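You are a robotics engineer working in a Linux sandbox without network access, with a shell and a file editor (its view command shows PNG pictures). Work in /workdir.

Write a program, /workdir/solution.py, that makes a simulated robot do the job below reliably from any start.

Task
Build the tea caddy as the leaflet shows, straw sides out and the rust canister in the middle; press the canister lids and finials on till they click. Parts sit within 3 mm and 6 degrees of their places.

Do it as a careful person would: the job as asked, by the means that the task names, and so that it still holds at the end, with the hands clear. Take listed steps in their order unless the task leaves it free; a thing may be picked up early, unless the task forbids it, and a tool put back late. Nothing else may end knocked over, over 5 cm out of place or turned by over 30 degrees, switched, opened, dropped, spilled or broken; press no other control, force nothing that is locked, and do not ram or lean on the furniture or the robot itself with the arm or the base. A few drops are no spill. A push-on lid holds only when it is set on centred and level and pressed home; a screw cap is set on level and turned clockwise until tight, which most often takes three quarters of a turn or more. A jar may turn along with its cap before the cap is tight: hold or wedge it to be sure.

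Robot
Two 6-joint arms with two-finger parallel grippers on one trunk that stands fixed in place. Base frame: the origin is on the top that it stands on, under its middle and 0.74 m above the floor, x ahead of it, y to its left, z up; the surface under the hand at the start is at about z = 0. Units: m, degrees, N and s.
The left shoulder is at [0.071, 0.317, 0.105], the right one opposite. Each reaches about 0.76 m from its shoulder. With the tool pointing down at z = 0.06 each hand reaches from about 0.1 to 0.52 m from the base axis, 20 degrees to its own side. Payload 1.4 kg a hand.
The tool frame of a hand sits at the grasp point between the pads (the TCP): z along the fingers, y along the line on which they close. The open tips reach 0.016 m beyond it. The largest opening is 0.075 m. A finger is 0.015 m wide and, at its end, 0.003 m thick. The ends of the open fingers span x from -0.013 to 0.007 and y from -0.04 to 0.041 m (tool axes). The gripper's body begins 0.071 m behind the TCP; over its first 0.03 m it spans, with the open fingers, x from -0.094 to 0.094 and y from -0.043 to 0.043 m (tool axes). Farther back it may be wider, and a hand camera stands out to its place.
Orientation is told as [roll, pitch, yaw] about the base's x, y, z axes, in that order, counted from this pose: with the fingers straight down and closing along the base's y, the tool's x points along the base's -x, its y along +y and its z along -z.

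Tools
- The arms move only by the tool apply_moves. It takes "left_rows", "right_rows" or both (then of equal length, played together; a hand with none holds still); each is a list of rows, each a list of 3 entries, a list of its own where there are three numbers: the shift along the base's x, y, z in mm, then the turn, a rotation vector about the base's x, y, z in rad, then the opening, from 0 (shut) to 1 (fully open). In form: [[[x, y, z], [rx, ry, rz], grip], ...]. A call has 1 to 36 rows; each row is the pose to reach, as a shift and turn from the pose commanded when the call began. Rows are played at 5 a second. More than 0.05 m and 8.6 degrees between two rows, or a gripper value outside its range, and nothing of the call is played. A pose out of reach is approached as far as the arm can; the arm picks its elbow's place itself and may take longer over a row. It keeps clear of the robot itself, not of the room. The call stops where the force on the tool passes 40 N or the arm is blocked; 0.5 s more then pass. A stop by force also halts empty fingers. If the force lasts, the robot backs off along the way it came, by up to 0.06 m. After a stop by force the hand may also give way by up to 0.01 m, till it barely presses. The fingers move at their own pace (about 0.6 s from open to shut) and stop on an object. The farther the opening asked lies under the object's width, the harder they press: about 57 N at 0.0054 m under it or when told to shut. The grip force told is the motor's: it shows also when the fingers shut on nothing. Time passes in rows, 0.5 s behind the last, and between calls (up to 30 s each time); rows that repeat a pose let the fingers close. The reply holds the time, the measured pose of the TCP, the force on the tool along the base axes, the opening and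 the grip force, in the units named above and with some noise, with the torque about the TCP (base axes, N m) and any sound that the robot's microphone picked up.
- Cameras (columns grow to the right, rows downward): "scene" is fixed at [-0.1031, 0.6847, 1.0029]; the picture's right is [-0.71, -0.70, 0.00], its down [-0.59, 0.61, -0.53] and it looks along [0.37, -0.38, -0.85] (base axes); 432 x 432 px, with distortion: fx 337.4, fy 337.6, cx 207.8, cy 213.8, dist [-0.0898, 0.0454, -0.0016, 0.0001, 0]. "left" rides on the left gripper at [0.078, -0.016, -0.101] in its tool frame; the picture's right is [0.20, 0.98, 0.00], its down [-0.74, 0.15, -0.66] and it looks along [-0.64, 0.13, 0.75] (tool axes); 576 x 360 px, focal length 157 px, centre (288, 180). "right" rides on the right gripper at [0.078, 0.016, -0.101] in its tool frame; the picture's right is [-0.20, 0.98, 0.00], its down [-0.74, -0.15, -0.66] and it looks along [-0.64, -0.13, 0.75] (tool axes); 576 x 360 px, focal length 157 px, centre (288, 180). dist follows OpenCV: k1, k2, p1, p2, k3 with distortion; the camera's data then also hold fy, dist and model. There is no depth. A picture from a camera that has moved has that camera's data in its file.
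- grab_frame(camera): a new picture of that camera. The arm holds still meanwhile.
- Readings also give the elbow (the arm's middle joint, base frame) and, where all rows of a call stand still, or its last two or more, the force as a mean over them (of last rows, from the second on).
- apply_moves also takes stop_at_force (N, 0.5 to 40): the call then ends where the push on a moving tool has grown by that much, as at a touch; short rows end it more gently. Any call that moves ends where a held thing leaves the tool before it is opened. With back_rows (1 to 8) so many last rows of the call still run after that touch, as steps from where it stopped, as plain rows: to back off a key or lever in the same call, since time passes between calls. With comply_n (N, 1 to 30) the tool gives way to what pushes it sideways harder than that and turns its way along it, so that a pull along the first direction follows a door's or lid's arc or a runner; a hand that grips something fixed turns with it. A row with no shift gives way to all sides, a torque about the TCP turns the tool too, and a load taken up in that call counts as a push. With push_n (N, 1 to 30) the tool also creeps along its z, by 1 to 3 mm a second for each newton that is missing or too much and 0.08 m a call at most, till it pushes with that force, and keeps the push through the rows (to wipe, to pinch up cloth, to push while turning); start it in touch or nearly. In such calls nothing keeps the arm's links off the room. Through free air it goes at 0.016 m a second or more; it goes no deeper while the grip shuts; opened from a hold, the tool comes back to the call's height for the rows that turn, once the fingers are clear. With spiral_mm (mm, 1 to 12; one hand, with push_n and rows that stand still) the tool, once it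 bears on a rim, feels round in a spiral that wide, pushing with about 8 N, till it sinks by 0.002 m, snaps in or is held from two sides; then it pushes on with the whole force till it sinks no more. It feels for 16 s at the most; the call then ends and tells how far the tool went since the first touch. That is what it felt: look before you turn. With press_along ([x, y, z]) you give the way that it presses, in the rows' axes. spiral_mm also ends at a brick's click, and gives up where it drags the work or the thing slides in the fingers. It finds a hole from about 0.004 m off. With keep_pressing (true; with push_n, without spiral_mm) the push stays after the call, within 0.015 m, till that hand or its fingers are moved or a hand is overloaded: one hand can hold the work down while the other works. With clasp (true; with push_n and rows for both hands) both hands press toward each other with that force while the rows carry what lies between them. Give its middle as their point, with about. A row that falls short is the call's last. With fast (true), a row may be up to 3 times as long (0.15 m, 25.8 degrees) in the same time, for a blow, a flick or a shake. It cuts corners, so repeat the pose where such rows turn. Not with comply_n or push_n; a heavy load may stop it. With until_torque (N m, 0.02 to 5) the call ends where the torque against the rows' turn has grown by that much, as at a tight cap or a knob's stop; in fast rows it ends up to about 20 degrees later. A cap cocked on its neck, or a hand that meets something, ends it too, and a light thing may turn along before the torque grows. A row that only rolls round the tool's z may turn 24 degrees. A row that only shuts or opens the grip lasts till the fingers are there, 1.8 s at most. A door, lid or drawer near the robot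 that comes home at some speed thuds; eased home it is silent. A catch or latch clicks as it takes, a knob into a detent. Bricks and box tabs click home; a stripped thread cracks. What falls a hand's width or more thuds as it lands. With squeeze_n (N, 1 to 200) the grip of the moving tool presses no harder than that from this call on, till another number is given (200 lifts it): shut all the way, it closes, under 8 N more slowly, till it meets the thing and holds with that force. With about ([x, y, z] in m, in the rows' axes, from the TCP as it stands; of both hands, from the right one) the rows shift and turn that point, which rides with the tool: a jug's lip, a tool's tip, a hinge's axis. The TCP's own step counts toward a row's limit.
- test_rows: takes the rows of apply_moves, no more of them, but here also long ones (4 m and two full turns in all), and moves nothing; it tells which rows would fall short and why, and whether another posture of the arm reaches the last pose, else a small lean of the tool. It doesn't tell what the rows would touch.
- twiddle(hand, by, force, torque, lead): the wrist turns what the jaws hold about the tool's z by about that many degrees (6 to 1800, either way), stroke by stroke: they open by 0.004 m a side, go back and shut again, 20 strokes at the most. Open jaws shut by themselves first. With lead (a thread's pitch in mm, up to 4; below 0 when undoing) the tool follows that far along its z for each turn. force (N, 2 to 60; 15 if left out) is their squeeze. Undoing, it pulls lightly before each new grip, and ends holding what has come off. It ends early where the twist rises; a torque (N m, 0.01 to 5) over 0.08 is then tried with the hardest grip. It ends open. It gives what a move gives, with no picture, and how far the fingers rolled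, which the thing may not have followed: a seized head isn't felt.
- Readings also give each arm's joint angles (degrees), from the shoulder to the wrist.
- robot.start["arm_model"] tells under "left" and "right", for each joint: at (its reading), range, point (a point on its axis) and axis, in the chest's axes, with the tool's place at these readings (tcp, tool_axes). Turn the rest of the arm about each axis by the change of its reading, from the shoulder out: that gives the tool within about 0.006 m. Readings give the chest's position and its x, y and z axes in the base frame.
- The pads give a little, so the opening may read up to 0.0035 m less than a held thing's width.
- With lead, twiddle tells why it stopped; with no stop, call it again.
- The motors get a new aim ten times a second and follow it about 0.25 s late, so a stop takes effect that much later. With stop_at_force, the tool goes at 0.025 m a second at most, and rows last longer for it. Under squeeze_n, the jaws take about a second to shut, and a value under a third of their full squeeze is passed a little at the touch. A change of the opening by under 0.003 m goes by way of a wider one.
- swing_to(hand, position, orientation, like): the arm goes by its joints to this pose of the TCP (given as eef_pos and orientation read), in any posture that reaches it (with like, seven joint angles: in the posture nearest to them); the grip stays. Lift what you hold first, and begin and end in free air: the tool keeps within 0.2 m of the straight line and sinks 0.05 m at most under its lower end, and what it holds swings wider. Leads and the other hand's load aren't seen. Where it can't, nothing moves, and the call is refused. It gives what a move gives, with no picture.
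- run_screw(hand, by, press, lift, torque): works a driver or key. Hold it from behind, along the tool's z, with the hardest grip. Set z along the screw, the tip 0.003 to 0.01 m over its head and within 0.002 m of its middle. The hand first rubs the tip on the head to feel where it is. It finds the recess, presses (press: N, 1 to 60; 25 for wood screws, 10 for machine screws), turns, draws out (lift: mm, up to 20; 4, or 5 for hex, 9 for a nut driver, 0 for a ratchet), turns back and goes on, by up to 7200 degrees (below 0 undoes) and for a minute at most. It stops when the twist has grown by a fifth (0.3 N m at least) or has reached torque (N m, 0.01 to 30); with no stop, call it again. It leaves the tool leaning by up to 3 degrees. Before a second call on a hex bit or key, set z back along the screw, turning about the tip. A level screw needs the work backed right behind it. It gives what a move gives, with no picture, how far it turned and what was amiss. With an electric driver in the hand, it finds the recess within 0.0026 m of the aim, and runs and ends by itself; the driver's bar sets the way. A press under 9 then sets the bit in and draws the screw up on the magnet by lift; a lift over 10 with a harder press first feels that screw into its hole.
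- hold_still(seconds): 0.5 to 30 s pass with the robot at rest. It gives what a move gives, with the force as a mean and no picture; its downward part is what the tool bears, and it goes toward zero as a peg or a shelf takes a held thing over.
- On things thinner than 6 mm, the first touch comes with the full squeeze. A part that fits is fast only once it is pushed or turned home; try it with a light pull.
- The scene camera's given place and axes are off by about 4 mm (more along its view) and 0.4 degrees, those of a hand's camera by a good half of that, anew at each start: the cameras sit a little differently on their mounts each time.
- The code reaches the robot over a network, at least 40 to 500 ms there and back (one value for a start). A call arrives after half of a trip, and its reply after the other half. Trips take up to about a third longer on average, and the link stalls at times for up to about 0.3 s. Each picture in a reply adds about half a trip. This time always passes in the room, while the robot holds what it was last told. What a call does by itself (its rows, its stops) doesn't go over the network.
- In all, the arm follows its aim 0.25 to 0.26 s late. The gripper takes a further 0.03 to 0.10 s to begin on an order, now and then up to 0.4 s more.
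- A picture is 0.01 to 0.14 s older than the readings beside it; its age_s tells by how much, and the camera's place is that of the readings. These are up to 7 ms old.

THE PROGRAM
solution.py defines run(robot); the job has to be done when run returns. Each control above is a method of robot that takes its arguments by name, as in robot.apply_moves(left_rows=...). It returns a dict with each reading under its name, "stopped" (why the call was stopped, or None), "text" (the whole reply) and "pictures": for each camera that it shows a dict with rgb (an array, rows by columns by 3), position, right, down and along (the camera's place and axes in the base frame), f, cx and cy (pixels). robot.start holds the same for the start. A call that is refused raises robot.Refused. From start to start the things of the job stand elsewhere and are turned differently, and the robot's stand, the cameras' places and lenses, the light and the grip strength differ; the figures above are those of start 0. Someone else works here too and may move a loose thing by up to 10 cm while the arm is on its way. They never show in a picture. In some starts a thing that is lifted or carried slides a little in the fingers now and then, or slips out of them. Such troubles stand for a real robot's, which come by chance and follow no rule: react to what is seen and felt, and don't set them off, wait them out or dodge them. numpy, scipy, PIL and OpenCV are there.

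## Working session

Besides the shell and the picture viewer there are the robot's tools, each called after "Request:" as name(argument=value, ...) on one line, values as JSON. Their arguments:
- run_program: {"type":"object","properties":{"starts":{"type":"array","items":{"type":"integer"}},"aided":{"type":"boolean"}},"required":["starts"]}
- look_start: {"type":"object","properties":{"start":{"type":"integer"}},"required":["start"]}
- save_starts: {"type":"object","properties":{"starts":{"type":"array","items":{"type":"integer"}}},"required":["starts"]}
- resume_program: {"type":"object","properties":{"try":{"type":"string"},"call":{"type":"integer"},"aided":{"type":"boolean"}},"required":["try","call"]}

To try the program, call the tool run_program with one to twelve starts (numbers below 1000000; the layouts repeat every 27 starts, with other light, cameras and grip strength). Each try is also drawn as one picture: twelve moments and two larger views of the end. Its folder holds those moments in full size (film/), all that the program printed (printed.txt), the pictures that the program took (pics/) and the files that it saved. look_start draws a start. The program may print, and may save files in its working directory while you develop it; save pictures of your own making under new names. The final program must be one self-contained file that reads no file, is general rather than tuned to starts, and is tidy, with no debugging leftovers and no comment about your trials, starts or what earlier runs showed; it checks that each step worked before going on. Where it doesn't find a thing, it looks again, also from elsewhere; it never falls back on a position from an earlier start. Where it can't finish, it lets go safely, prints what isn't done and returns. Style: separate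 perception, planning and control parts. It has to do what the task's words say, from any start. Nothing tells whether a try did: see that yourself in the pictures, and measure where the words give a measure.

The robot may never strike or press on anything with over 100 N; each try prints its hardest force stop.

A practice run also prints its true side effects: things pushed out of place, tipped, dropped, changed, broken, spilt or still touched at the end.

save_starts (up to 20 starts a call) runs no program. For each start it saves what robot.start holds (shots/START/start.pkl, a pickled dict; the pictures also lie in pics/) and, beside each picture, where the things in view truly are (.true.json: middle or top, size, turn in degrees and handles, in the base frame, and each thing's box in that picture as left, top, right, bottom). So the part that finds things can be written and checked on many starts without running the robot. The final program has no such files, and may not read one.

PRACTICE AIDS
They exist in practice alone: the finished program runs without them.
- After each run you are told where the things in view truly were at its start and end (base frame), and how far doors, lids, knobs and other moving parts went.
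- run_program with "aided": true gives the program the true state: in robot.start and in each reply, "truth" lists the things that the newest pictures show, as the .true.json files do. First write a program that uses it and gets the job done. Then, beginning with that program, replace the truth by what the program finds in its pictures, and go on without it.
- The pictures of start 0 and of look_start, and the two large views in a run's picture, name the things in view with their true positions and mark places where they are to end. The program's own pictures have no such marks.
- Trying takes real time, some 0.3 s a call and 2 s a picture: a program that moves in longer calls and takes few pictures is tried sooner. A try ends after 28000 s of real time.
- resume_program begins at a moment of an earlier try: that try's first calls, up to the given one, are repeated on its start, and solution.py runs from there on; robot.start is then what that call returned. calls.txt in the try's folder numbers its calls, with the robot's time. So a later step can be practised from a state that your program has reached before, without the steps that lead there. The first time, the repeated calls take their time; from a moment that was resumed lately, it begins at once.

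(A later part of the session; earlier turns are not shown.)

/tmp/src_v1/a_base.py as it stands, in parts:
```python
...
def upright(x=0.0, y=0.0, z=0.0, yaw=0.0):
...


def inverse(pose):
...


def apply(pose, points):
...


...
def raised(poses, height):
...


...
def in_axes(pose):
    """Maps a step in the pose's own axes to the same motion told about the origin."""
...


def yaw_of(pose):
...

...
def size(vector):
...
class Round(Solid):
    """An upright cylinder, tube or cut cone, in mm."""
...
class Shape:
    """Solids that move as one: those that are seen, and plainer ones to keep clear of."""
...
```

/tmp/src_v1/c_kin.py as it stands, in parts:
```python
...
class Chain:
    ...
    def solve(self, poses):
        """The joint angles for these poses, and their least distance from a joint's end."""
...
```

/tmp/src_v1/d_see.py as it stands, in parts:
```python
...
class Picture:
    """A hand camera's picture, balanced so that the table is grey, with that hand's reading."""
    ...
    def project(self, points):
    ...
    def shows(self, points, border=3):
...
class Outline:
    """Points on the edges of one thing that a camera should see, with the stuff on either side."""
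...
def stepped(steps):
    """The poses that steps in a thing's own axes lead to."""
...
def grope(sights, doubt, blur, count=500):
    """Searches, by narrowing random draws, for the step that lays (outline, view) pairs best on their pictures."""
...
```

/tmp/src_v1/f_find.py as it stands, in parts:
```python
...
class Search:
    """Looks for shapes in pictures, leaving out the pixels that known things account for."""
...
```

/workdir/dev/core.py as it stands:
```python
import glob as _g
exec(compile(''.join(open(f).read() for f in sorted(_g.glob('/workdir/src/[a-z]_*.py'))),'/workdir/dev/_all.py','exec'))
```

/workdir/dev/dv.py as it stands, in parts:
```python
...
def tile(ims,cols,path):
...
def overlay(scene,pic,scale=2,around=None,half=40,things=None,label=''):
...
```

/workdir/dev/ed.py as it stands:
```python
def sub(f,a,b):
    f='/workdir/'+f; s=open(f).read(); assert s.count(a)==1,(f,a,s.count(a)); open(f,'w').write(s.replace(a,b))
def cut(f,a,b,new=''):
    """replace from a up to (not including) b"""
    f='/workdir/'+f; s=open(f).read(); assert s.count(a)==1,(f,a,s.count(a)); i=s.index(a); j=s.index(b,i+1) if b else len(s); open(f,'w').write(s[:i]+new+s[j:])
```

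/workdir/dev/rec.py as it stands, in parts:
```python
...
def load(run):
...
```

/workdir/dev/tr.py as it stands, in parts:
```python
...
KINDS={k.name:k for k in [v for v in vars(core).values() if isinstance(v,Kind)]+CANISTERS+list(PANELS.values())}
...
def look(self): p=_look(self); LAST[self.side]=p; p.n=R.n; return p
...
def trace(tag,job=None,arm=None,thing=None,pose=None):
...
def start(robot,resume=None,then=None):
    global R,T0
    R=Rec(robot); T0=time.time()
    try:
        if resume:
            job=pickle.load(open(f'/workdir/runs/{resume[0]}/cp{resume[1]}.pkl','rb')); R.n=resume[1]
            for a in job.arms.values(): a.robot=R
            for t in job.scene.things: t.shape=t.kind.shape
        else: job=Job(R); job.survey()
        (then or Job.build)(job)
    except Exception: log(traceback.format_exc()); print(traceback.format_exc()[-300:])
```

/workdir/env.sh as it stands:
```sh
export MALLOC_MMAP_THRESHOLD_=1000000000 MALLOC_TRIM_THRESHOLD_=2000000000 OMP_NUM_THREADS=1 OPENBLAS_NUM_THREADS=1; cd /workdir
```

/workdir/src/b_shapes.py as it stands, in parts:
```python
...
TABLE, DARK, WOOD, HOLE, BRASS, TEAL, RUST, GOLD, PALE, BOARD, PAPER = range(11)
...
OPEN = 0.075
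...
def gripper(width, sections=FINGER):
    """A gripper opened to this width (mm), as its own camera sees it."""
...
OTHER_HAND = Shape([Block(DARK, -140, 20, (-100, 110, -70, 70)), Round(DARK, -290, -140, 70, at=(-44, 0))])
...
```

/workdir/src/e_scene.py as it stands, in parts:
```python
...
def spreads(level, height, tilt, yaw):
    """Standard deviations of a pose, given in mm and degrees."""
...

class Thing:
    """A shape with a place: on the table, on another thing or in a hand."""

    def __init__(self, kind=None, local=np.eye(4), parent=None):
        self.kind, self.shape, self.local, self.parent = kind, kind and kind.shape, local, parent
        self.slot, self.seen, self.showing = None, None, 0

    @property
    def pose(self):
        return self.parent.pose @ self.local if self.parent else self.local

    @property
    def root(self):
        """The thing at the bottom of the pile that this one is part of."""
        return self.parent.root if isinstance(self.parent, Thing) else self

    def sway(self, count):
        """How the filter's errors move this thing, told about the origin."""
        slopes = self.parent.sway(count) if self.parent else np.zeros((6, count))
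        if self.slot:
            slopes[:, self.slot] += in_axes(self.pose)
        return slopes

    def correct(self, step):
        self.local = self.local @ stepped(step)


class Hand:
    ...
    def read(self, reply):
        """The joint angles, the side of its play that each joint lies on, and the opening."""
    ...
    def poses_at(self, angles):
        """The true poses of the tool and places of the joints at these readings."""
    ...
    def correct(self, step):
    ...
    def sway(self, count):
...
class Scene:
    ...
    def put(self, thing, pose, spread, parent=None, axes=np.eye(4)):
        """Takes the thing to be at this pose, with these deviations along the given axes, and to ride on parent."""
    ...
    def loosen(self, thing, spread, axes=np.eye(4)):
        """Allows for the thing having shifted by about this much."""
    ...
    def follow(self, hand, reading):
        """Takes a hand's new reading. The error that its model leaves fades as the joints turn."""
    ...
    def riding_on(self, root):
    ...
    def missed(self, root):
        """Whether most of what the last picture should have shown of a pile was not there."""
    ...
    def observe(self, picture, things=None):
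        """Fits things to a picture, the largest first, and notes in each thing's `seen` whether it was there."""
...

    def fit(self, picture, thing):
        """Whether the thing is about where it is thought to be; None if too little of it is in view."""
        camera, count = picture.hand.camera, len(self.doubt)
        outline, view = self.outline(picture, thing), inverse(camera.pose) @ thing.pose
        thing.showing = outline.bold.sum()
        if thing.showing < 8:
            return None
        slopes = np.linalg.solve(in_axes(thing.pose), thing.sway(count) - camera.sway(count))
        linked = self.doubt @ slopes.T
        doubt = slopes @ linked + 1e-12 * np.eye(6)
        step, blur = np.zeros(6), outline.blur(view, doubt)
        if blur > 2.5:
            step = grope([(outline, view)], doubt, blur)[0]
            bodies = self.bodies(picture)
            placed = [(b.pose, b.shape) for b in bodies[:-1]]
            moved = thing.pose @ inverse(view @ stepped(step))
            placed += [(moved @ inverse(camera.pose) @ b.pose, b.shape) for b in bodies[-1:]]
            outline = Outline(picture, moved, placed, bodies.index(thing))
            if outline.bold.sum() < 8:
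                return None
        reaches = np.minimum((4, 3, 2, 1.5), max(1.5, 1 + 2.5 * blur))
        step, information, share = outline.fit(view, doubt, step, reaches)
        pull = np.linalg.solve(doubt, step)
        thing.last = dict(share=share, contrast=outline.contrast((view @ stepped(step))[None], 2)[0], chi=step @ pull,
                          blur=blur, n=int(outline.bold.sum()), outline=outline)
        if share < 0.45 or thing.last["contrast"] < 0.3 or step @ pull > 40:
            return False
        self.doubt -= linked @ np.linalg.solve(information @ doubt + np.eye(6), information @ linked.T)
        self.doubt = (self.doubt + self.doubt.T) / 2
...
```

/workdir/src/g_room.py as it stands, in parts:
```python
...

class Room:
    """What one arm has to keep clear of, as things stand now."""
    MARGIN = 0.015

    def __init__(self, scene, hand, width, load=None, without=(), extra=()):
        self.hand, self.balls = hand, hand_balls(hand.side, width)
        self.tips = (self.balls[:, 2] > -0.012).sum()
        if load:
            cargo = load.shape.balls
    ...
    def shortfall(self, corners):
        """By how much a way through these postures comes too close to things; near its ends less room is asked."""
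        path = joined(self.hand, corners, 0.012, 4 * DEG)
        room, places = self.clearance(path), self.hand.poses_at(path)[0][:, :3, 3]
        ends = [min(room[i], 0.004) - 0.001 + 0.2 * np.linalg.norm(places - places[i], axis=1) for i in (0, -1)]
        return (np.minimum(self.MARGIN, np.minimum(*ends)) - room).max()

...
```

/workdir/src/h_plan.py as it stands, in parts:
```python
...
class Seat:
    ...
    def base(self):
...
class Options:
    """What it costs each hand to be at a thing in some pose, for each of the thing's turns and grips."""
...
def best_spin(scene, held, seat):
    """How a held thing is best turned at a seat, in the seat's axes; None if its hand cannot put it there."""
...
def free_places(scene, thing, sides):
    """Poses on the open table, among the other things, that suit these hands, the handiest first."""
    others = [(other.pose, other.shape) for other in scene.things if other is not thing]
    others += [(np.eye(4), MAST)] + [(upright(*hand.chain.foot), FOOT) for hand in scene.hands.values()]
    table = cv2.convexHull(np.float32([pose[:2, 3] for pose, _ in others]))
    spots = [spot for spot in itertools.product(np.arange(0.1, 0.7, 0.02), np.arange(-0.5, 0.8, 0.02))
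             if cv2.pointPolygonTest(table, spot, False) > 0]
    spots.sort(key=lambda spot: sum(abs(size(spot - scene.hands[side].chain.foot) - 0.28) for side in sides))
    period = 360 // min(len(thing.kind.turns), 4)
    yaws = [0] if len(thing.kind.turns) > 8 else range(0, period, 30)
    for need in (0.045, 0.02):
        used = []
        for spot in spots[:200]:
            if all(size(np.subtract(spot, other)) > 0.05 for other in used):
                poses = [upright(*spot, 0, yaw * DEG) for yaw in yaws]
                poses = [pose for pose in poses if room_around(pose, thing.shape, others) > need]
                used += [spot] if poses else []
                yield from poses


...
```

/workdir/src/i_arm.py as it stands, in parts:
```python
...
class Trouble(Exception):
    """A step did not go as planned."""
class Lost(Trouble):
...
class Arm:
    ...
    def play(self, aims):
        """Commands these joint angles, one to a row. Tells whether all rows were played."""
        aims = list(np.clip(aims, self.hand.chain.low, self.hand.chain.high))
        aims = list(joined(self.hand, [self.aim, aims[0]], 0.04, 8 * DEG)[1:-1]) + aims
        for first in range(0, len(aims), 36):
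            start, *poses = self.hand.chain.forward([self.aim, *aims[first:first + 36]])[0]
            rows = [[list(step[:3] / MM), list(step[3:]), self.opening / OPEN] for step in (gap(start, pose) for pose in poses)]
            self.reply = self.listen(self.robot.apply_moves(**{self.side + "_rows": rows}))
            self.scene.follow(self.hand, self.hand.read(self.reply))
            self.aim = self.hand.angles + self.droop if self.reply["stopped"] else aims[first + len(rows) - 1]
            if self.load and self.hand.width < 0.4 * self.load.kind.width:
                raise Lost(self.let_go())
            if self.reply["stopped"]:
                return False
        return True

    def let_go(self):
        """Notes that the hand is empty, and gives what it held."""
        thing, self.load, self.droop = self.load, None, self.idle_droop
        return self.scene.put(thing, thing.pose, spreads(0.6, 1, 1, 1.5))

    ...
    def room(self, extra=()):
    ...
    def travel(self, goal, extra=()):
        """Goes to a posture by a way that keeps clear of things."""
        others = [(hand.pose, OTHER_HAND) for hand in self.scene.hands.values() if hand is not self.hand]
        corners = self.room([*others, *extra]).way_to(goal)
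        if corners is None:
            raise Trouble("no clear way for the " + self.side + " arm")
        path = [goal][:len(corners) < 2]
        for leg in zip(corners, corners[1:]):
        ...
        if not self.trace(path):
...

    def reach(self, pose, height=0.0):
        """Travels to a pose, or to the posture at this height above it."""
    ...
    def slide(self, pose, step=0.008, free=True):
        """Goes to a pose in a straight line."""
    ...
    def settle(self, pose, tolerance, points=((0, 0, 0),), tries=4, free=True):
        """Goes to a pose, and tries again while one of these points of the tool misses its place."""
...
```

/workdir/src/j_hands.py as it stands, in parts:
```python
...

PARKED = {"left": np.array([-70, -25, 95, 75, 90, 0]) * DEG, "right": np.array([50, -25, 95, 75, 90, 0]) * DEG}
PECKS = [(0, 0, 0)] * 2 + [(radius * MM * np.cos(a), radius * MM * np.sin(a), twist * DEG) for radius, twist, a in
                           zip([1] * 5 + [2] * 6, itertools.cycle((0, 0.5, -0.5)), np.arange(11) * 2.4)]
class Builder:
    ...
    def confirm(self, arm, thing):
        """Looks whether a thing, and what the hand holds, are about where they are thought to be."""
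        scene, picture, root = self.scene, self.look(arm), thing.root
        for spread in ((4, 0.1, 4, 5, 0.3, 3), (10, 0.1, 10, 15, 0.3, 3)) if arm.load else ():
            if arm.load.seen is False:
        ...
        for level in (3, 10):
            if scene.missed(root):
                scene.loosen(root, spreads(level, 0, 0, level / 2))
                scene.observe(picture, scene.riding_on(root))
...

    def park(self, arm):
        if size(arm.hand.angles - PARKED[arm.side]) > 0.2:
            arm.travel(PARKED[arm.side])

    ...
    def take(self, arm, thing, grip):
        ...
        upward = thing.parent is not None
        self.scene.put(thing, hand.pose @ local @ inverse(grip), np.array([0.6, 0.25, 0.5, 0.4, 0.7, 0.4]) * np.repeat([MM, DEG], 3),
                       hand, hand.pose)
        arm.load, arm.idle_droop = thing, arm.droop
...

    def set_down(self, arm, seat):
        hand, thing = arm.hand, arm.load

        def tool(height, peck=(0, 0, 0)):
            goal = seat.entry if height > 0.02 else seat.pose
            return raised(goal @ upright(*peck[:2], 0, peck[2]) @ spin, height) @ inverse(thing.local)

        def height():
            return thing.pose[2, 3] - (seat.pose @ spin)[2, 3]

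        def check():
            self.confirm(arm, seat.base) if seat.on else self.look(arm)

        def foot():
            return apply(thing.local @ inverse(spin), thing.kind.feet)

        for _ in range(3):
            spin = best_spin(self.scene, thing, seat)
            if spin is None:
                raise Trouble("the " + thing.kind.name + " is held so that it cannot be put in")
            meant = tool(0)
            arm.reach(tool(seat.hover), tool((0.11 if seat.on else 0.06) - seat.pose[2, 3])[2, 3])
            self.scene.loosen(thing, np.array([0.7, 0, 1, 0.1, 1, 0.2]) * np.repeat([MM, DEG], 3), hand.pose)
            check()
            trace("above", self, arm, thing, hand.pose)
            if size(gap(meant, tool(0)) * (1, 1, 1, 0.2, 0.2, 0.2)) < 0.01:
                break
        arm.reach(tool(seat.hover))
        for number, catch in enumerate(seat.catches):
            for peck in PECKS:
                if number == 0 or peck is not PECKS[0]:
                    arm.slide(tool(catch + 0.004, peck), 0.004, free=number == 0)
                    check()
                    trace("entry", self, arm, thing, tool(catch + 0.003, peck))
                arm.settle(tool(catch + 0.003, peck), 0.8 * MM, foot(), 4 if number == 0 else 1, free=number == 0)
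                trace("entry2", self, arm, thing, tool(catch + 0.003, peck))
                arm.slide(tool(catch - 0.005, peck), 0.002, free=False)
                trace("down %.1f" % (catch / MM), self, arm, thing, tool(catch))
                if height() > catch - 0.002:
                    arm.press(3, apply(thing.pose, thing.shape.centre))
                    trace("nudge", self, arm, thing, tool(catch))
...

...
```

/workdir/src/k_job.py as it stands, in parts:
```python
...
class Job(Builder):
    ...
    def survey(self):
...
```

View /workdir/v/a.png

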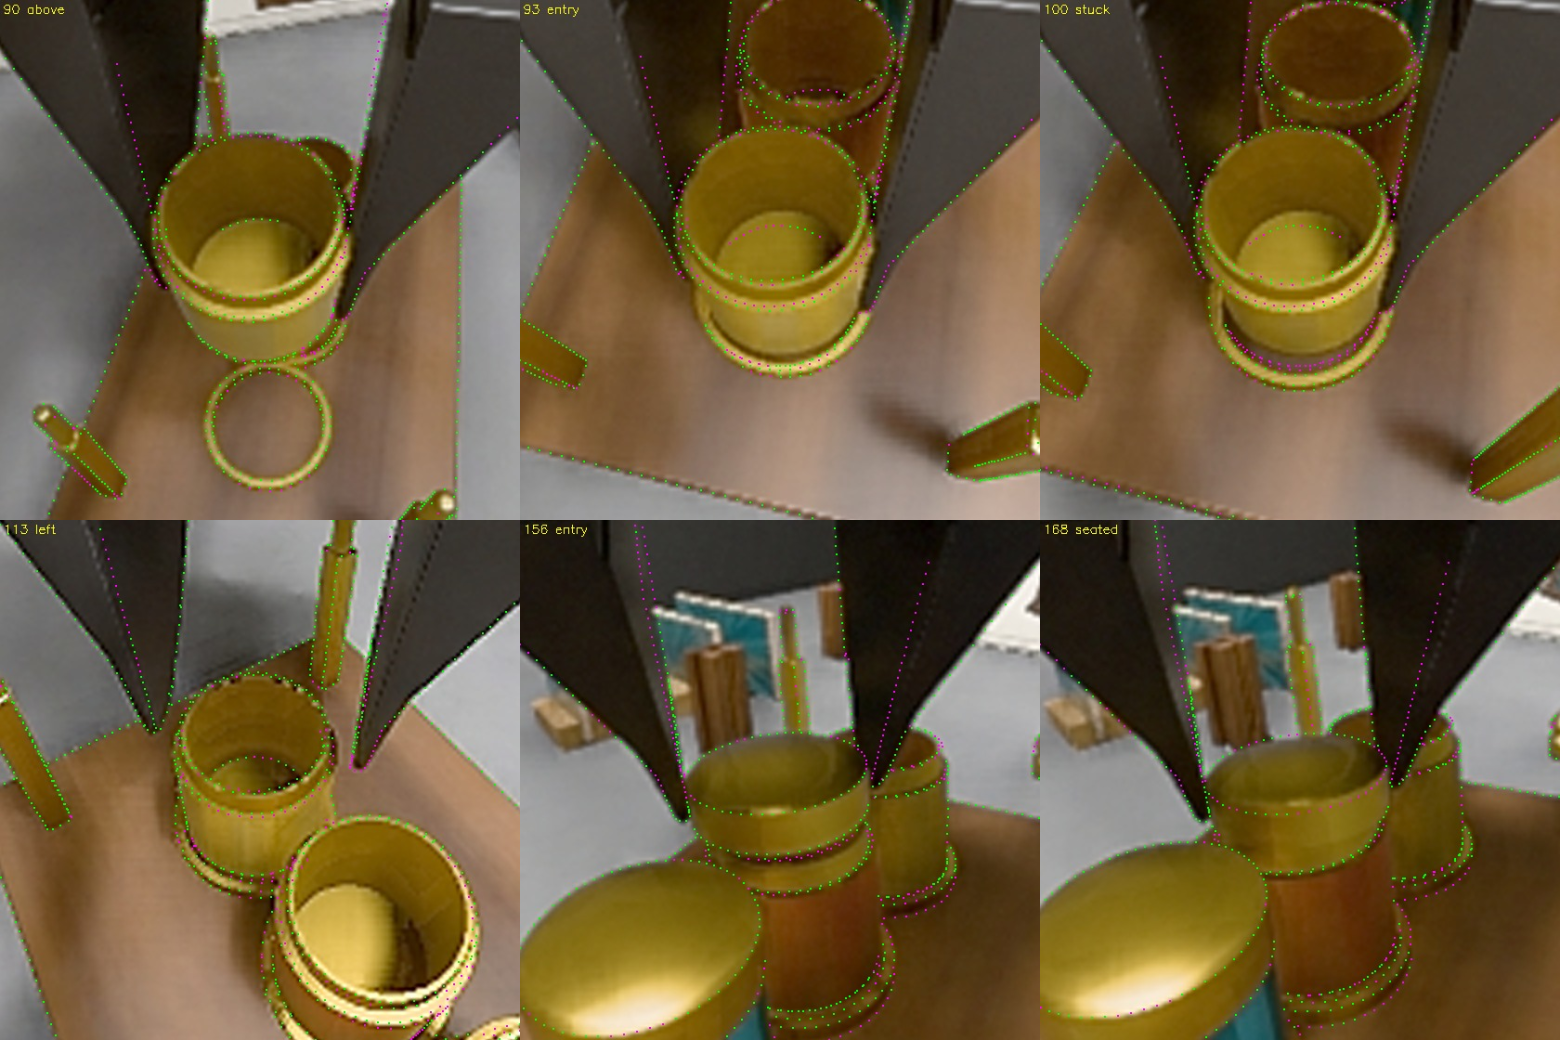

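```bash
cd /workdir; . env.sh; python - <<'E'
import sys; sys.path.insert(0,'dev')
from ed import *
# ---- filter
cut('src/e_scene.py','    def fit(self, picture, thing):',None,'''    def retry(self, picture, thing, loose, spread, axes=np.eye(4)):
        """Fits a thing that was missed once more, supposing that `loose` has shifted. Only a plainly better fit counts."""
        doubt, quality = self.doubt.copy(), thing.quality
        self.loosen(loose, spread, axes)
        if self.fit(picture, thing, max(0.5 * thing.kind.clarity, quality + 0.12)):
            thing.seen = True
        else:
            self.doubt, thing.quality = doubt, quality
        return thing.seen

    def fit(self, picture, thing, least=0.38):
        """Whether the thing is about where it is thought to be; None if too little of it is in view."""
        camera, count = picture.hand.camera, len(self.doubt)
        outline, view = self.outline(picture, thing), inverse(camera.pose) @ thing.pose
        thing.showing = outline.bold.sum()
        if thing.showing < 8:
            return None
        slopes = np.linalg.solve(in_axes(thing.pose), thing.sway(count) - camera.sway(count))
        linked = self.doubt @ slopes.T
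        doubt = slopes @ linked + 1e-12 * np.eye(6)
        step, blur = np.zeros(6), outline.blur(view, doubt)
        if blur > 2.5:
            step = grope([(outline, view)], doubt, blur)[0]
            moved = thing.pose @ inverse(view @ stepped(step))
            bodies = self.bodies(picture)
            carried = [body is not thing and body.root.parent is picture.hand for body in bodies]
            placed = [(moved @ inverse(camera.pose) @ body.pose if along_with else body.pose, body.shape)
                      for body, along_with in zip(bodies, carried)]
            if thing.parent is picture.hand:
                placed = [(pose if body is thing else moved @ inverse(camera.pose) @ body.pose, shape)
                          for body, (pose, shape) in zip(bodies, placed)]
            outline = Outline(picture, moved, placed, bodies.index(thing))
            if outline.bold.sum() < 8:
                return None
        reaches = np.minimum((4, 3, 2, 1.5), max(1.5, 1 + 2.5 * blur))
        step, information, share = outline.fit(view, doubt, step, reaches)
        pull, contrast = np.linalg.solve(doubt, step), outline.contrast((view @ stepped(step))[None], 2)[0]
        thing.quality = (share + contrast) / 2
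        thing.last = dict(share=share, contrast=contrast, chi=step @ pull, blur=blur, n=int(outline.bold.sum()))
        if share < 0.45 or thing.quality < least or step @ pull > 40 or (blur > 2.5 and contrast < 0.3):
            return False
        self.doubt -= linked @ np.linalg.solve(information @ doubt + np.eye(6), information @ linked.T)
        self.doubt = (self.doubt + self.doubt.T) / 2
        errors = linked @ pull
        for member in self.members:
            member.correct(errors[member.slot])
        return True
''')
cut('src/e_scene.py','            moved = thing.pose @ inverse(view','            if outline.bold.sum() < 8:\n                return None\n        reaches','''            bodies, shift = self.bodies(picture), thing.pose @ stepped(step) @ inverse(thing.pose)
            placed = [(body.pose if body.root.parent is picture.hand and body is not thing else shift @ body.pose, body.shape)
                      for body in bodies]
            outline = Outline(picture, camera.pose, placed, bodies.index(thing))
''')
sub('src/e_scene.py','self.slot, self.seen, self.showing = None, None, 0','self.slot, self.seen, self.showing, self.quality = None, None, 0, 0.0')
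sub('src/e_scene.py','''class Thing:''','''def in_grip(forward, across, deep, pivoting, twisting):
    """Standard deviations of a held thing's pose in the tool's axes; it pivots about the line between the pads."""
    return np.array([forward * MM, across * MM, deep * MM, twisting * DEG, pivoting * DEG, twisting * DEG])


class Thing:''')
# ---- room
sub('src/g_room.py','''ends = [min(room[i], 0.004) - 0.001 + 0.2 * np.linalg.norm(places - places[i], axis=1) for i in (0, -1)]''',
'''ends = [np.clip(room[i], worst, 0.004) - 0.001 + 0.2 * np.linalg.norm(places - places[i], axis=1)
                for i, worst in ((0, -1), (-1, -0.003))]''')
sub('src/g_room.py','''class Room:''','''def body_of(hand):
    """An arm as (pose, shape) pairs, for the other arm to keep clear of."""
    joints = hand.poses_at(hand.angles)[1][0]
    spots = np.vstack([np.linspace(joints[i], joints[i + 1], 4) for i in (1, 2)])
    return [(hand.pose, OTHER_HAND)] + [(upright(*spot), LINK) for spot in spots]


class Room:''')
sub('src/b_shapes.py','WALL =','LINK = Shape([Round(DARK, -50, 50, 55)])\nWALL =')
sub('src/h_plan.py','np.arange(0.1, 0.7, 0.02)','np.arange(0.14, 0.7, 0.02)')
sub('src/i_arm.py','''others = [(hand.pose, OTHER_HAND) for hand in self.scene.hands.values() if hand is not self.hand]''','''others = [piece for hand in self.scene.hands.values() if hand is not self.hand for piece in body_of(hand)]''')
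cut('src/i_arm.py','''            self.aim = self.hand.angles + self.droop if self.reply["stopped"]''','    def let_go','''            self.aim, short = aims[first + len(rows) - 1], "out of reach" in self.reply["text"]
            halted = self.reply["stopped"] or (short and abs(self.aim - self.droop - self.hand.angles).max() > 5 * DEG)
            if halted or short:
                trace("halted %s %s" % (self.reply["stopped"], short and self.reply["text"].split("out of reach")[1][:130]))
                self.aim = self.hand.angles + self.droop
            if self.load and self.hand.width < 0.4 * self.load.kind.width:
                raise Lost(self.let_go())
            if halted:
                return False
        return True

''')
cut('src/j_hands.py','PARKED = ','PECKS','PARKED = np.array([-70, -25, 95, 75, 90, 0]) * DEG\n')
sub('src/j_hands.py','''PARKED[arm.side]) > 0.2:
            arm.travel(PARKED[arm.side])''','''PARKED) > 0.2:
            arm.travel(PARKED)''')
cut('src/j_hands.py','''        for spread in ((4, 0.1''','''        if scene.missed(root):
            raise''','''        for spread in (in_grip(3, 0.1, 3, 4, 0.3), in_grip(10, 0.1, 10, 15, 1)):
            if arm.load and arm.load.seen is False:
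                scene.retry(picture, arm.load, arm.load, spread, arm.hand.pose)
                trace("slipped? %s" % arm.load.seen)
        pile = scene.riding_on(root)
        for level in (3, 10):
            if scene.missed(root):
                plainest = max((thing for thing in pile if thing.seen is False), key=lambda thing: thing.showing)
                if scene.retry(picture, plainest, root, spreads(level, 0, 0, level / 2)):
                    scene.observe(picture, pile)
                trace("shifted? %s %s" % (root.kind.name, not scene.missed(root)))
''')
sub('src/j_hands.py','''np.array([0.6, 0.25, 0.5, 0.4, 0.7, 0.4]) * np.repeat([MM, DEG], 3),
                       hand, hand.pose)''','in_grip(0.6, 0.25, 0.5, 0.7, 0.4), hand, hand.pose)')
cut('src/j_hands.py','    def set_down(self, arm, seat):',None,'''    def set_down(self, arm, seat):
        """Puts the held thing on a seat, lets go, and notes whether it sits there."""
        fitting = Fitting(self, arm, seat)
        fitting.approach()
        fitting.insert()
        thing = seat.part = self.release(arm, seat.base)
        miss = inverse(seat.pose) @ thing.pose @ inverse(fitting.spin)
        trace("off seat", self, arm, thing, gap(np.eye(4), miss))
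        seat.done = seat.clicks or size(miss[:3, 3]) < 3 * MM
        if seat.done and seat.on:
            pose = seat.pose @ upright(*np.clip(miss[:2, 3], -MM, MM), 0, yaw_of(miss)) @ fitting.spin
            self.scene.put(thing, pose, spreads(0.35, 0.15, 0.25, 1), seat.base)

    def release(self, arm, base=None):
        thing, arm.clicked = arm.let_go(), False
        arm.opening = min(thing.kind.width + 2 * Options.GAP, OPEN)
        arm.play([arm.hand.angles + arm.droop])
        self.scene.put(thing, thing.pose, spreads(0.6, 1, 1, 1.5) if base else spreads(1, 1, 1, 1.5), base)
        trace("opened", self, arm, thing, arm.hand.pose)
        arm.slide(raised(arm.hand.pose, 0.03), 0.008)
        self.look(arm)
        trace("left", self, arm, thing, arm.hand.pose)
        return thing


class Fitting:
    """Brings a held part down onto its seat. Where it snags, it is lifted, looked at and tried a little aside."""

    def __init__(self, builder, arm, seat):
        self.builder, self.scene, self.arm, self.seat, self.part, self.spin = builder, builder.scene, arm, seat, arm.load, None

    def tool(self, height, peck=(0, 0, 0)):
        """The pose of the tool with the part at this height over its seat, shifted and turned by the peck."""
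        goal = self.seat.entry if height > 0.03 else self.seat.pose
        return raised(goal @ upright(*peck[:2], 0, peck[2]) @ self.spin, height) @ inverse(self.part.local)

    @property
    def height(self):
        return self.part.pose[2, 3] - (self.seat.pose @ self.spin)[2, 3]

    def check(self, slide):
        """Looks at the part and the seat, allowing for the part having slid so far (mm) in the fingers."""
        self.scene.loosen(self.part, in_grip(slide, 0, slide, slide, slide / 5), self.arm.hand.pose)
        self.builder.confirm(self.arm, self.seat.base or self.part)

    def press(self, force):
        self.arm.press(force, apply(self.part.pose, self.part.shape.centre))
        trace("press %d" % force, self.builder, self.arm, self.part, self.tool(0))

    def approach(self):
        for _ in range(3):
            self.spin = best_spin(self.scene, self.part, self.seat)
            if self.spin is None:
                raise Trouble("the " + self.part.kind.name + " is held so that it cannot be put in")
            meant = self.tool(0)
            self.arm.reach(self.tool(self.seat.hover), meant[2, 3] - self.seat.pose[2, 3] + (0.11 if self.seat.on else 0.06))
            self.check(0.8)
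            trace("above", self.builder, self.arm, self.part, self.arm.hand.pose)
            if size(gap(meant, self.tool(0)) * (1, 1, 1, 0.2, 0.2, 0.2)) < 0.01:
                break
        self.arm.reach(self.tool(self.seat.hover))

    def insert(self):
        for catch in self.seat.catches:
            if not any(self.enter(catch, peck, again > 0) for again, peck in enumerate(PECKS)):
                raise Trouble("the " + self.part.kind.name + " does not go in")
        if not self.seat.on:
            self.arm.slide(self.tool(0.003), 0.005)
            self.arm.slide(self.tool(-0.001), 0.002, free=False)
        self.press(0.5)
        self.builder.look(self.arm)
        trace("seated", self.builder, self.arm, self.part, self.tool(0))

    def enter(self, catch, peck, again):
        """One try at passing a catch; after the last catch, at going home."""
        arm, free = self.arm, catch == self.seat.catches[0]
        if again:
            self.scene.loosen(self.seat.base.root, spreads(0.3, 0, 0, 0.2))
            arm.slide(raised(arm.hand.pose, catch + 0.003 - self.height), 0.003, free=False)
        if again or free:
            arm.slide(self.tool(catch + 0.004, peck), 0.004, free)
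            self.check(0.2)
            trace("entry", self.builder, arm, self.part, self.tool(catch + 0.004, peck))
        feet = apply(self.part.local @ inverse(self.spin), self.part.kind.feet)
        arm.settle(self.tool(catch + 0.003, peck), 0.8 * MM, feet, 4 if free else 1, free)
        trace("entry2", self.builder, arm, self.part, self.tool(catch + 0.003, peck))
        passed = max(catch - 0.0025, catch / 2)
        arm.slide(self.tool(catch - 0.006, peck), 0.002, free=False)
        trace("down %.1f" % (catch / MM), self.builder, arm, self.part, self.tool(catch))
        if self.height > passed and not arm.clicked:
            self.press(3)
        if self.height > passed and not arm.clicked:
            self.builder.look(arm)
            trace("stuck", self.builder, arm, self.part, self.tool(catch))
            return False
        return catch > self.seat.catches[-1] or self.go_home()

    def go_home(self):
        arm, seat = self.arm, self.seat
        if self.height > 0.006:
            arm.slide(self.tool(0.003), 0.004, free=False)
            trace("down 3", self.builder, arm, self.part, self.tool(0))
        if self.height > 0.001 and not arm.clicked:
            arm.slide(self.tool(-0.002), 0.002, free=False)
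            trace("down -2", self.builder, arm, self.part, self.tool(0))
        for force in (4, 8, 13, 19) if seat.clicks else (3, 6):
            if not arm.clicked and (seat.clicks or self.height > 1.5 * MM):
                self.press(force)
                self.scene.loosen(seat.base.root, spreads(0.3, 0, 0, 0.2))
        if seat.clicks and not arm.clicked:
            self.press(0)
        return arm.clicked if seat.clicks else self.height < 2.5 * MM
''')
sub('src/j_hands.py','''        scene, picture, root = self.scene, self.look(arm), thing.root''','''        scene, picture, root = self.scene, self.look(arm), thing.root''')
sub('src/j_hands.py','''        pile = scene.riding_on(root)
        for level''','''        if root is arm.load:
            return
        pile = scene.riding_on(root)
        for level''')
sub('dev/tr.py',"        else: job=Job(R)","            for t in job.scene.members: t.__dict__.setdefault('quality',0)\n        else: job=Job(R)")
E
sed -n '/def fit/,$p' src/e_scene.py | head -30; cat dev/fd.py
```

```text
    def fit(self, picture, thing, least=0.38):
        """Whether the thing is about where it is thought to be; None if too little of it is in view."""
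        camera, count = picture.hand.camera, len(self.doubt)
        outline, view = self.outline(picture, thing), inverse(camera.pose) @ thing.pose
        thing.showing = outline.bold.sum()
        if thing.showing < 8:
            return None
        slopes = np.linalg.solve(in_axes(thing.pose), thing.sway(count) - camera.sway(count))
        linked = self.doubt @ slopes.T
        doubt = slopes @ linked + 1e-12 * np.eye(6)
        step, blur = np.zeros(6), outline.blur(view, doubt)
        if blur > 2.5:
            step = grope([(outline, view)], doubt, blur)[0]
            bodies, shift = self.bodies(picture), thing.pose @ stepped(step) @ inverse(thing.pose)
            placed = [(body.pose if body.root.parent is picture.hand and body is not thing else shift @ body.pose, body.shape)
                      for body in bodies]
            outline = Outline(picture, camera.pose, placed, bodies.index(thing))
            if outline.bold.sum() < 8:
                return None
        reaches = np.minimum((4, 3, 2, 1.5), max(1.5, 1 + 2.5 * blur))
        step, information, share = outline.fit(view, doubt, step, reaches)
        pull, contrast = np.linalg.solve(doubt, step), outline.contrast((view @ stepped(step))[None], 2)[0]
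        thing.quality = (share + contrast) / 2
        thing.last = dict(share=share, contrast=contrast, chi=step @ pull, blur=blur, n=int(outline.bold.sum()))
        if share < 0.45 or thing.quality < least or step @ pull > 40 or (blur > 2.5 and contrast < 0.3):
            return False
        self.doubt -= linked @ np.linalg.solve(information @ doubt + np.eye(6), information @ linked.T)
        self.doubt = (self.doubt + self.doubt.T) / 2
        errors = linked @ pull
        for member in self.members:
from sv import *
def calib(sc,pics,pl):
    G=[(g[0],i,g[1]) for i,p in enumerate(pics[:5]) for g in Search([p]).guesses(PLINTH,PLINTHS.rests[0],1)]
    g=max(G,key=lambda g:g[0]); sc.put(pl,g[2],spreads(12,.05,.03,5))
    for p in [pics[g[1]]]+pics: sc.observe(p,[p.hand.gripper]); sc.observe(p)
    refit(sc,pics)
def refit(sc,pics):
    sc.distrust_hands()
    for t in sc.things:
        if not t.parent: sc.put(t,t.pose,spreads(3,.05,.03,1))
    for p in pics: sc.observe(p,[p.hand.gripper]); sc.observe(p)
    for p in pics: sc.follow(p.hand,p.reading); p.camera,p.own=p.hand.camera.pose,[(p.hand.pose,p.hand.gripper.shape)]
if __name__=='__main__':
  ims=[]
  for s in sys.argv[1:]:
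    sc,pics,T=survey(f'008_start{s}'); t0=time.time(); pl=Thing('plinth',PLINTH,None); calib(sc,pics,pl); print('==',s,round(time.time()-t0,1))
    for W in ([LEAFLETS],[COLLARS,SUNBURSTS,FULL_RACKS],CANISTERS+[CAPS]*3+[POSTS]*4+[FINIALS]*4):
        t0=time.time(); S=Search(pics,sc.things); f=S.share_out(W)
        for k,p in f: sc.put(Thing(k.name,k.shape,None),p,spreads(3,.05,.03,1))
        print(round(time.time()-t0,1),len(f),'/',len(W),' '.join(f'{k.name[:10]}:{a:.2f}'+('(lying)' if p[2,2]<.9 else '') for (k,p),a in zip(f,getattr(S,'scores',[]))))
        refit(sc,pics)
    L=sc.things[1].pose; print([None if w is None else w[:2,3].round(3) for w in (wall_beyond(pics,L@upright(-.3,.3,0,np.pi/2)),wall_beyond(pics,L@upright(0,.36,0,0)))])
    for i in (1,3,6): p=pics[i]; sc.follow(p.hand,p.reading); ims.append(overlay(sc,p,1))
  tile(ims,3,f'/workdir/v/a{sys.argv[1]}.png')
```

```bash
cd /workdir; . env.sh; python - <<'E'
import sys; sys.path.insert(0,'dev')
from ed import *
sub('src/e_scene.py','''            placed = [(body.pose if body.root.parent is picture.hand and body is not thing else shift @ body.pose, body.shape)
                      for body in bodies]''','''            placed = [(shift @ body.pose if body is thing or not (body.held or thing.held) else body.pose, body.shape)
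                      for body in bodies]''')
sub('src/e_scene.py','''    @property
    def root(self):''','''    @property
    def held(self):
        return isinstance(self.parent, Hand)

    @property
    def root(self):''')
E
cat > dev/rp.py <<'E'
# replays the survey of a run through the present perception
from dv import *
import core,tr
from rec import load
class Replay:
    def __init__(s,run): s.C=load(run); s.start=s.C[0][2]; s.i=0; s.Refused=Exception
    def apply_moves(s,**kw):
        j=s.i
        while s.C[j+1][0]=='apply_moves': j+=1
        side='left' if 'left_rows' in kw else 'right'
        while j>0 and not(s.C[j][0]=='apply_moves' and side+'_rows' in s.C[j][1]): j-=1
        return s.C[j][2]
    def grab_frame(s,camera):
        s.i+=1
        while s.C[s.i][0]!='grab_frame': s.i+=1
        return s.C[s.i][2]
def surveyed(run):
    core.trace=lambda *a:None; R=Replay(run); job=Job(R)
    def view_from(arm,posture):
        rep=R.apply_moves(**{arm.side+'_rows':0}); job.scene.follow(arm.hand,arm.hand.read(rep)); return [job.look(arm)]
    job.view_from=view_from; return job
if __name__=='__main__':
    so=Search.share_out
    def share_out(self,wanted):
        f=so(self,wanted); print(' '.join(f'{k.name[:8]}:{a:.2f}'+('(lying)' if p[2,2]<.9 else '') for (k,p),a in zip(f,getattr(self,'scores',[]))))
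        if len(f)<len(wanted): print('  REJ',[(round(s,2),k.name,(p[:2,3]*1000).round()) for s,k,p in sorted(self.tested,key=lambda c:-c[0])[:5]])
        return f
    Search.share_out=share_out
    for run in sys.argv[1:]:
        print(run); job=surveyed(run); job.survey(); pickle.dump((job.scene,job.pictures),open(f'/tmp/sv_{run}.pkl','wb'))
E
cd dev; (python rp.py 013_start0 > /tmp/o1 & python rp.py 013_start1 > /tmp/o2; wait); cat /tmp/o1 /tmp/o2
```

```text
013_start0
013_start1Traceback (most recent call last):
  File "/workdir/dev/rp.py", line 30, in <module>
    print(run); job=surveyed(run); job.survey(); pickle.dump((job.scene,job.pictures),open(f'/tmp/sv_{run}.pkl','wb'))
                                   ~~~~~~~~~~^^
  File "/workdir/dev/_all.py", line 1746, in survey
  File "/workdir/dev/rp.py", line 20, in view_from
    rep=R.apply_moves(**{arm.side+'_rows':0}); job.scene.follow(arm.hand,arm.hand.read(rep)); return [job.look(arm)]
                                                                                                      ~~~~~~~~^^^^^
  File "/workdir/dev/_all.py", line 1500, in look
  File "/workdir/dev/tr.py", line 12, in look
    def look(self): p=_look(self); LAST[self.side]=p; p.n=R.n; return p
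                                                          ^^^
AttributeError: 'NoneType' object has no attribute 'n'
Traceback (most recent call last):
  File "/workdir/dev/rp.py", line 30, in <module>
    print(run); job=surveyed(run); job.survey(); pickle.dump((job.scene,job.pictures),open(f'/tmp/sv_{run}.pkl','wb'))
                                   ~~~~~~~~~~^^
  File "/workdir/dev/_all.py", line 1746, in survey
  File "/workdir/dev/rp.py", line 20, in view_from
    rep=R.apply_moves(**{arm.side+'_rows':0}); job.scene.follow(arm.hand,arm.hand.read(rep)); return [job.look(arm)]
                                                                                                      ~~~~~~~~^^^^^
  File "/workdir/dev/_all.py", line 1500, in look
  File "/workdir/dev/tr.py", line 12, in look
    def look(self): p=_look(self); LAST[self.side]=p; p.n=R.n; return p
                                                          ^^^
AttributeError: 'NoneType' object has no attribute 'n'
```

```bash
cd /workdir; . env.sh; sed -i 's/R=Replay(run); job=Job(R)/R=Replay(run); R.n=0; tr.R=R; job=Job(R)/' dev/rp.py; cd dev; (python rp.py 013_start0 013_start3 > /tmp/o1 & python rp.py 013_start1 013_start4 > /tmp/o2; wait); cat /tmp/o1 /tmp/o2
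```

```text
013_start0
leaflet:0.83
collar:0.64 rack of :0.49 sunburst:0.41
golden c:0.94 finial:0.92 finial:0.91 finial:0.86 post:0.86 teal can:0.84 rust can:0.79 post:0.75 canister:0.71 post:0.69 canister:0.67 post:0.67 canister:0.57
  REJ [(0.31, 'finial', array([326.0, 449.0])), (0.26, 'finial', array([320.0, 445.0])), (0.2, 'finial', array([308.0, 559.0])), (0.17, 'finial', array([310.0, 554.0])), (0.16, 'finial', array([323.0, 513.0]))]
013_start3
leaflet:0.85
collar:0.78 rack of :0.46 sunburst:0.46
finial:0.92 teal can:0.86 finial:0.86 canister:0.86 finial:0.85 post:0.85 canister:0.85 canister:0.84 post:0.83 post:0.80 post:0.80 finial:0.70 rust can:0.77 golden c:0.68
013_start1

  REJ [(0.0, 'leaflet', array([589.0, 255.0])), (0.0, 'leaflet', array([589.0, 297.0])), (0.0, 'leaflet', array([589.0, 214.0])), (0.0, 'leaflet', array([589.0, 172.0]))]
collar:0.87 rack of :0.55
  REJ [(0.29, 'sunburst lid', array([435.0, -74.0])), (0.13, 'sunburst lid', array([ 411.0, -111.0])), (0.13, 'sunburst lid', array([435.0, -34.0])), (0.11, 'sunburst lid', array([ 460.0, -103.0]))]
canister:0.98 finial:0.98 canister:0.93 golden c:0.92 canister:0.92 finial:0.90 finial:0.90 finial:0.88 post:0.85 post:0.81 post:0.78 post:0.78 teal can:0.69 rust can:0.65
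013_start4
leaflet:0.91
collar:0.85 sunburst:0.56 rack of :0.54
canister:0.96 canister:0.96 finial:0.94 canister:0.91 finial:0.90 post:0.87 teal can:0.84 post:0.84 post:0.82 finial:0.82 golden c:0.81 post:0.81 finial:0.78 rust can:0.77
```

```bash
cd /workdir; . env.sh; cat > dev/d2.py <<'E'
from dv import *
import tr
ims=[]
sc,P=pickle.load(open('/tmp/sv_013_start1.pkl','rb'))
for p in P[:4]:
    sc.follow(p.hand,p.reading); ims.append(overlay(sc,p,1))
sc,P=pickle.load(open('/tmp/sv_013_start0.pkl','rb'))
for p in P[1:6]:
    sc.follow(p.hand,p.reading); ims.append(overlay(sc,p,1))
tile(ims,3,'/workdir/v/a.png')
print([(t.kind.name,(t.pose[:2,3]*1000).round()) for t in sc.things if t.kind.name in('finial','leaflet')])
job=pickle.load(open('/workdir/runs/009_start0/cp26.pkl','rb'))
print([(t.kind.name,(t.pose[:2,3]*1000).round()) for t in job.scene.things if t.kind.name in('finial','leaflet')])
E
cd dev; python d2.py
```

```text
[('leaflet', array([557.0, 234.0])), ('finial', array([418.0, 407.0])), ('finial', array([361.0, 431.0])), ('finial', array([490.0, 410.0]))]
[('leaflet', array([555.0, 235.0])), ('finial', array([418.0, 407.0])), ('finial', array([360.0, 432.0])), ('finial', array([489.0, 410.0])), ('finial', array([ 431.0, -161.0]))]
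```

View /workdir/v/a.png

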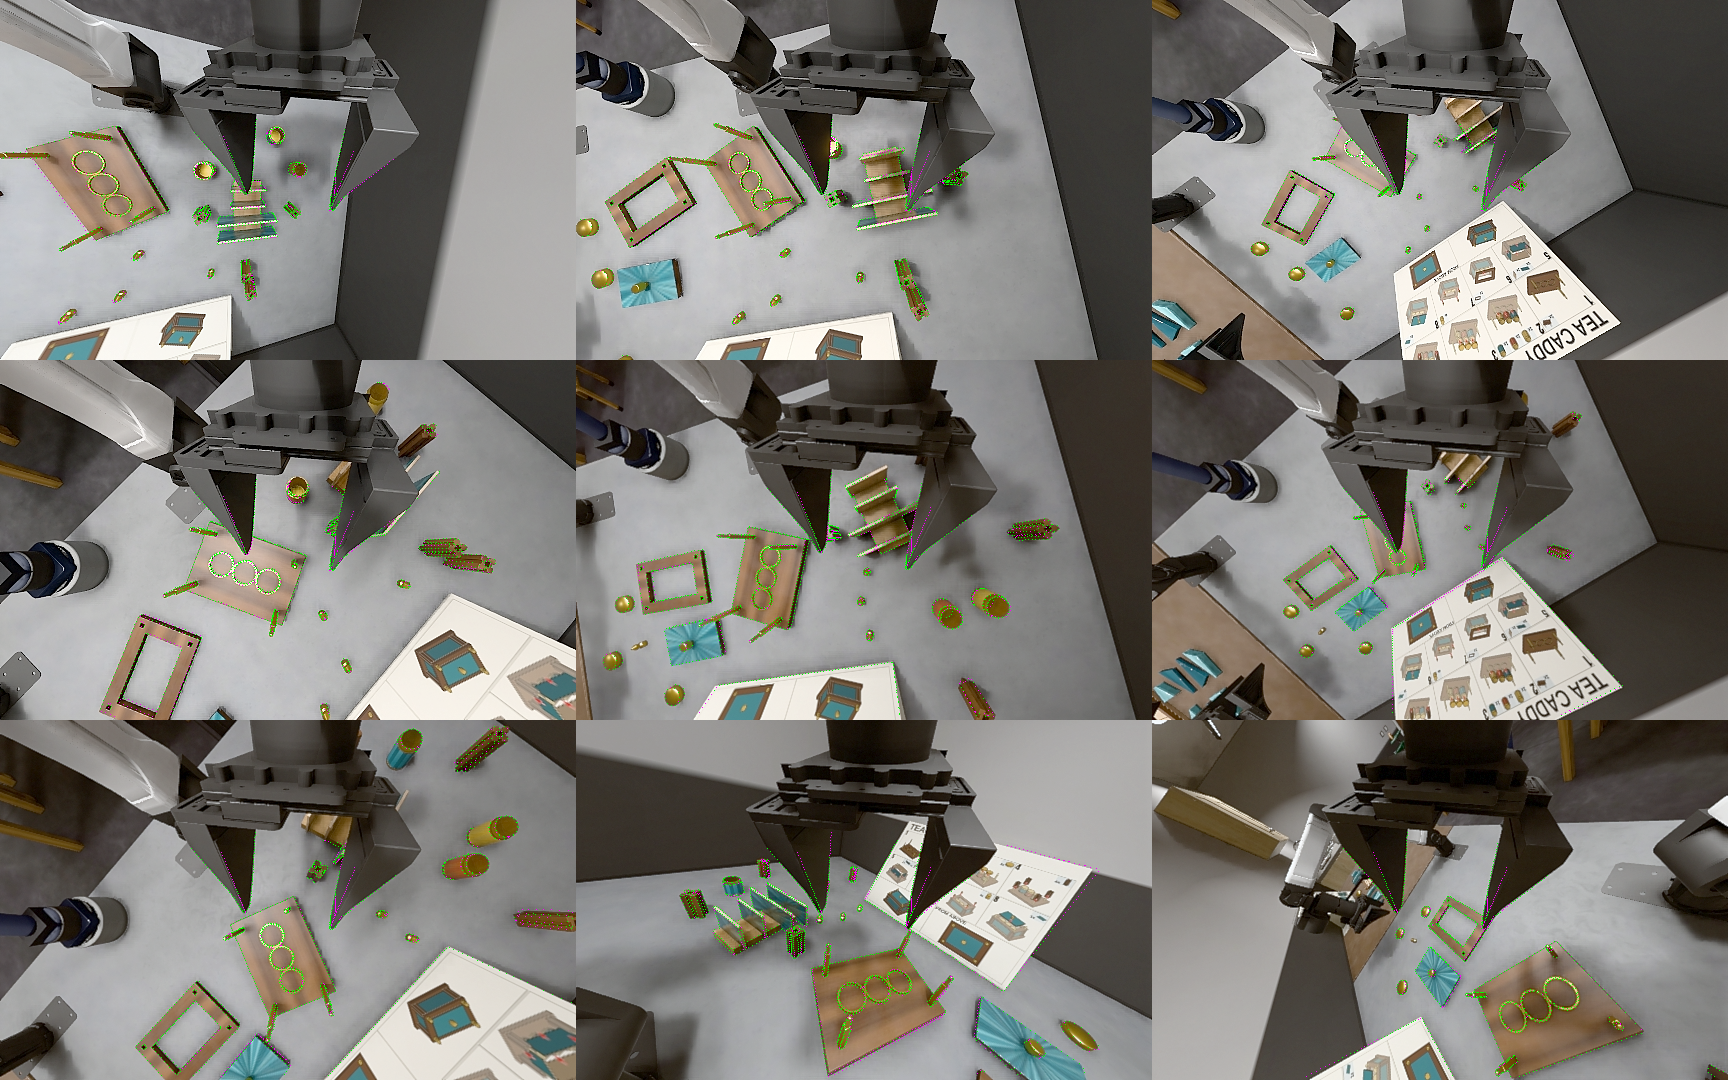

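```bash
cd /workdir; . env.sh; cat > dev/cl.py <<'E'
# closest recorded views of a kind, with the model drawn on: cl.py kindname out scale half run...
from dv import *
import tr
from rec import load
def views(run):
    V={}; f=open(f'/workdir/runs/{run}/views.pkl','rb')
    while True:
        try: v=pickle.load(f); V[v[0]]=v
        except EOFError: return V
class H:
    def __init__(s): s.reading=None; s.grey=np.full(3,1/3)
def frames(run):
    C=load(run); hs={'left':H(),'right':H()}
    for s in hs: hs[s].grey=Picture(C[0][2]['pictures'][s],hs[s]).grey
    for n,v in views(run).items():
        p=Picture(C[n][2]['pictures'][v[1]],hs[v[1]]); hs[v[1]].grey=p.grey
        yield n,p,v
def draw(p,cam,placed,idx,around,scale,half,label,dots=True):
    im=np.clip((p.image[...,::-1]/255.)**0.7*255,0,255).astype(np.uint8); im=cv2.resize(im,None,fx=scale,fy=scale,interpolation=cv2.INTER_CUBIC); lens=inverse(cam)
    for i in idx if dots else ():
        o=Outline(p,cam,placed,i,3.5)
        for uv in p.project(apply(lens@placed[i][0],o.points)):
            q=((uv+.5)*scale-.5).round().astype(int); cv2.rectangle(im,tuple(q),tuple(q+1),(255,0,255),-1)
    u,v=p.project(apply(lens,around)).astype(int); u=np.clip(u,half,576-half); v=np.clip(v,half,360-half); im=im[(v-half)*scale:(v+half)*scale,(u-half)*scale:(u+half)*scale]
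    im=np.ascontiguousarray(im[::-1,::-1]); cv2.putText(im,label,(3,14),0,.45,(0,255,255),1); return im
if __name__=='__main__':
    name,out,scale,half,count=sys.argv[1],sys.argv[2],int(sys.argv[3]),int(sys.argv[4]),int(sys.argv[5]); L=[]
    for run in sys.argv[6:]:
        for n,p,v in frames(run):
            placed=[(q,tr.KINDS[k].shape) for k,q,_ in v[5]]+[(v[3],gripper(v[4]*1000))]
            for i,(k,q,_) in enumerate(v[5]):
                c=apply(q,placed[i][1].centre); s=apply(inverse(v[2]),c)
                if k==name and p.shows(s,30) and size(s)<.3: L.append((len(Outline(p,v[2],placed,i))/size(s)**.5,run,n,p,v[2],placed,i,c))
    L.sort(key=lambda l:-l[0]); K=[]
    for l in L:
        if all(size(apply(inverse(l[5][l[6]][0]),l[4][:3,3])-apply(inverse(k[5][k[6]][0]),k[4][:3,3]))>.07 for k in K): K.append(l)
    tile([draw(p,cam,pl,[i],c,scale,half,f'{run} {n}') for _,run,n,p,cam,pl,i,c in K[:count]],3,f'/workdir/v/{out}.png')
E
cd dev; R="009_start0 013_start0 013_start1 013_start3 013_start4"; python cl.py rack a 3 88 6 $R & python cl.py "sunburst lid" b 4 66 6 $R; wait
```

```text
(no output)
```

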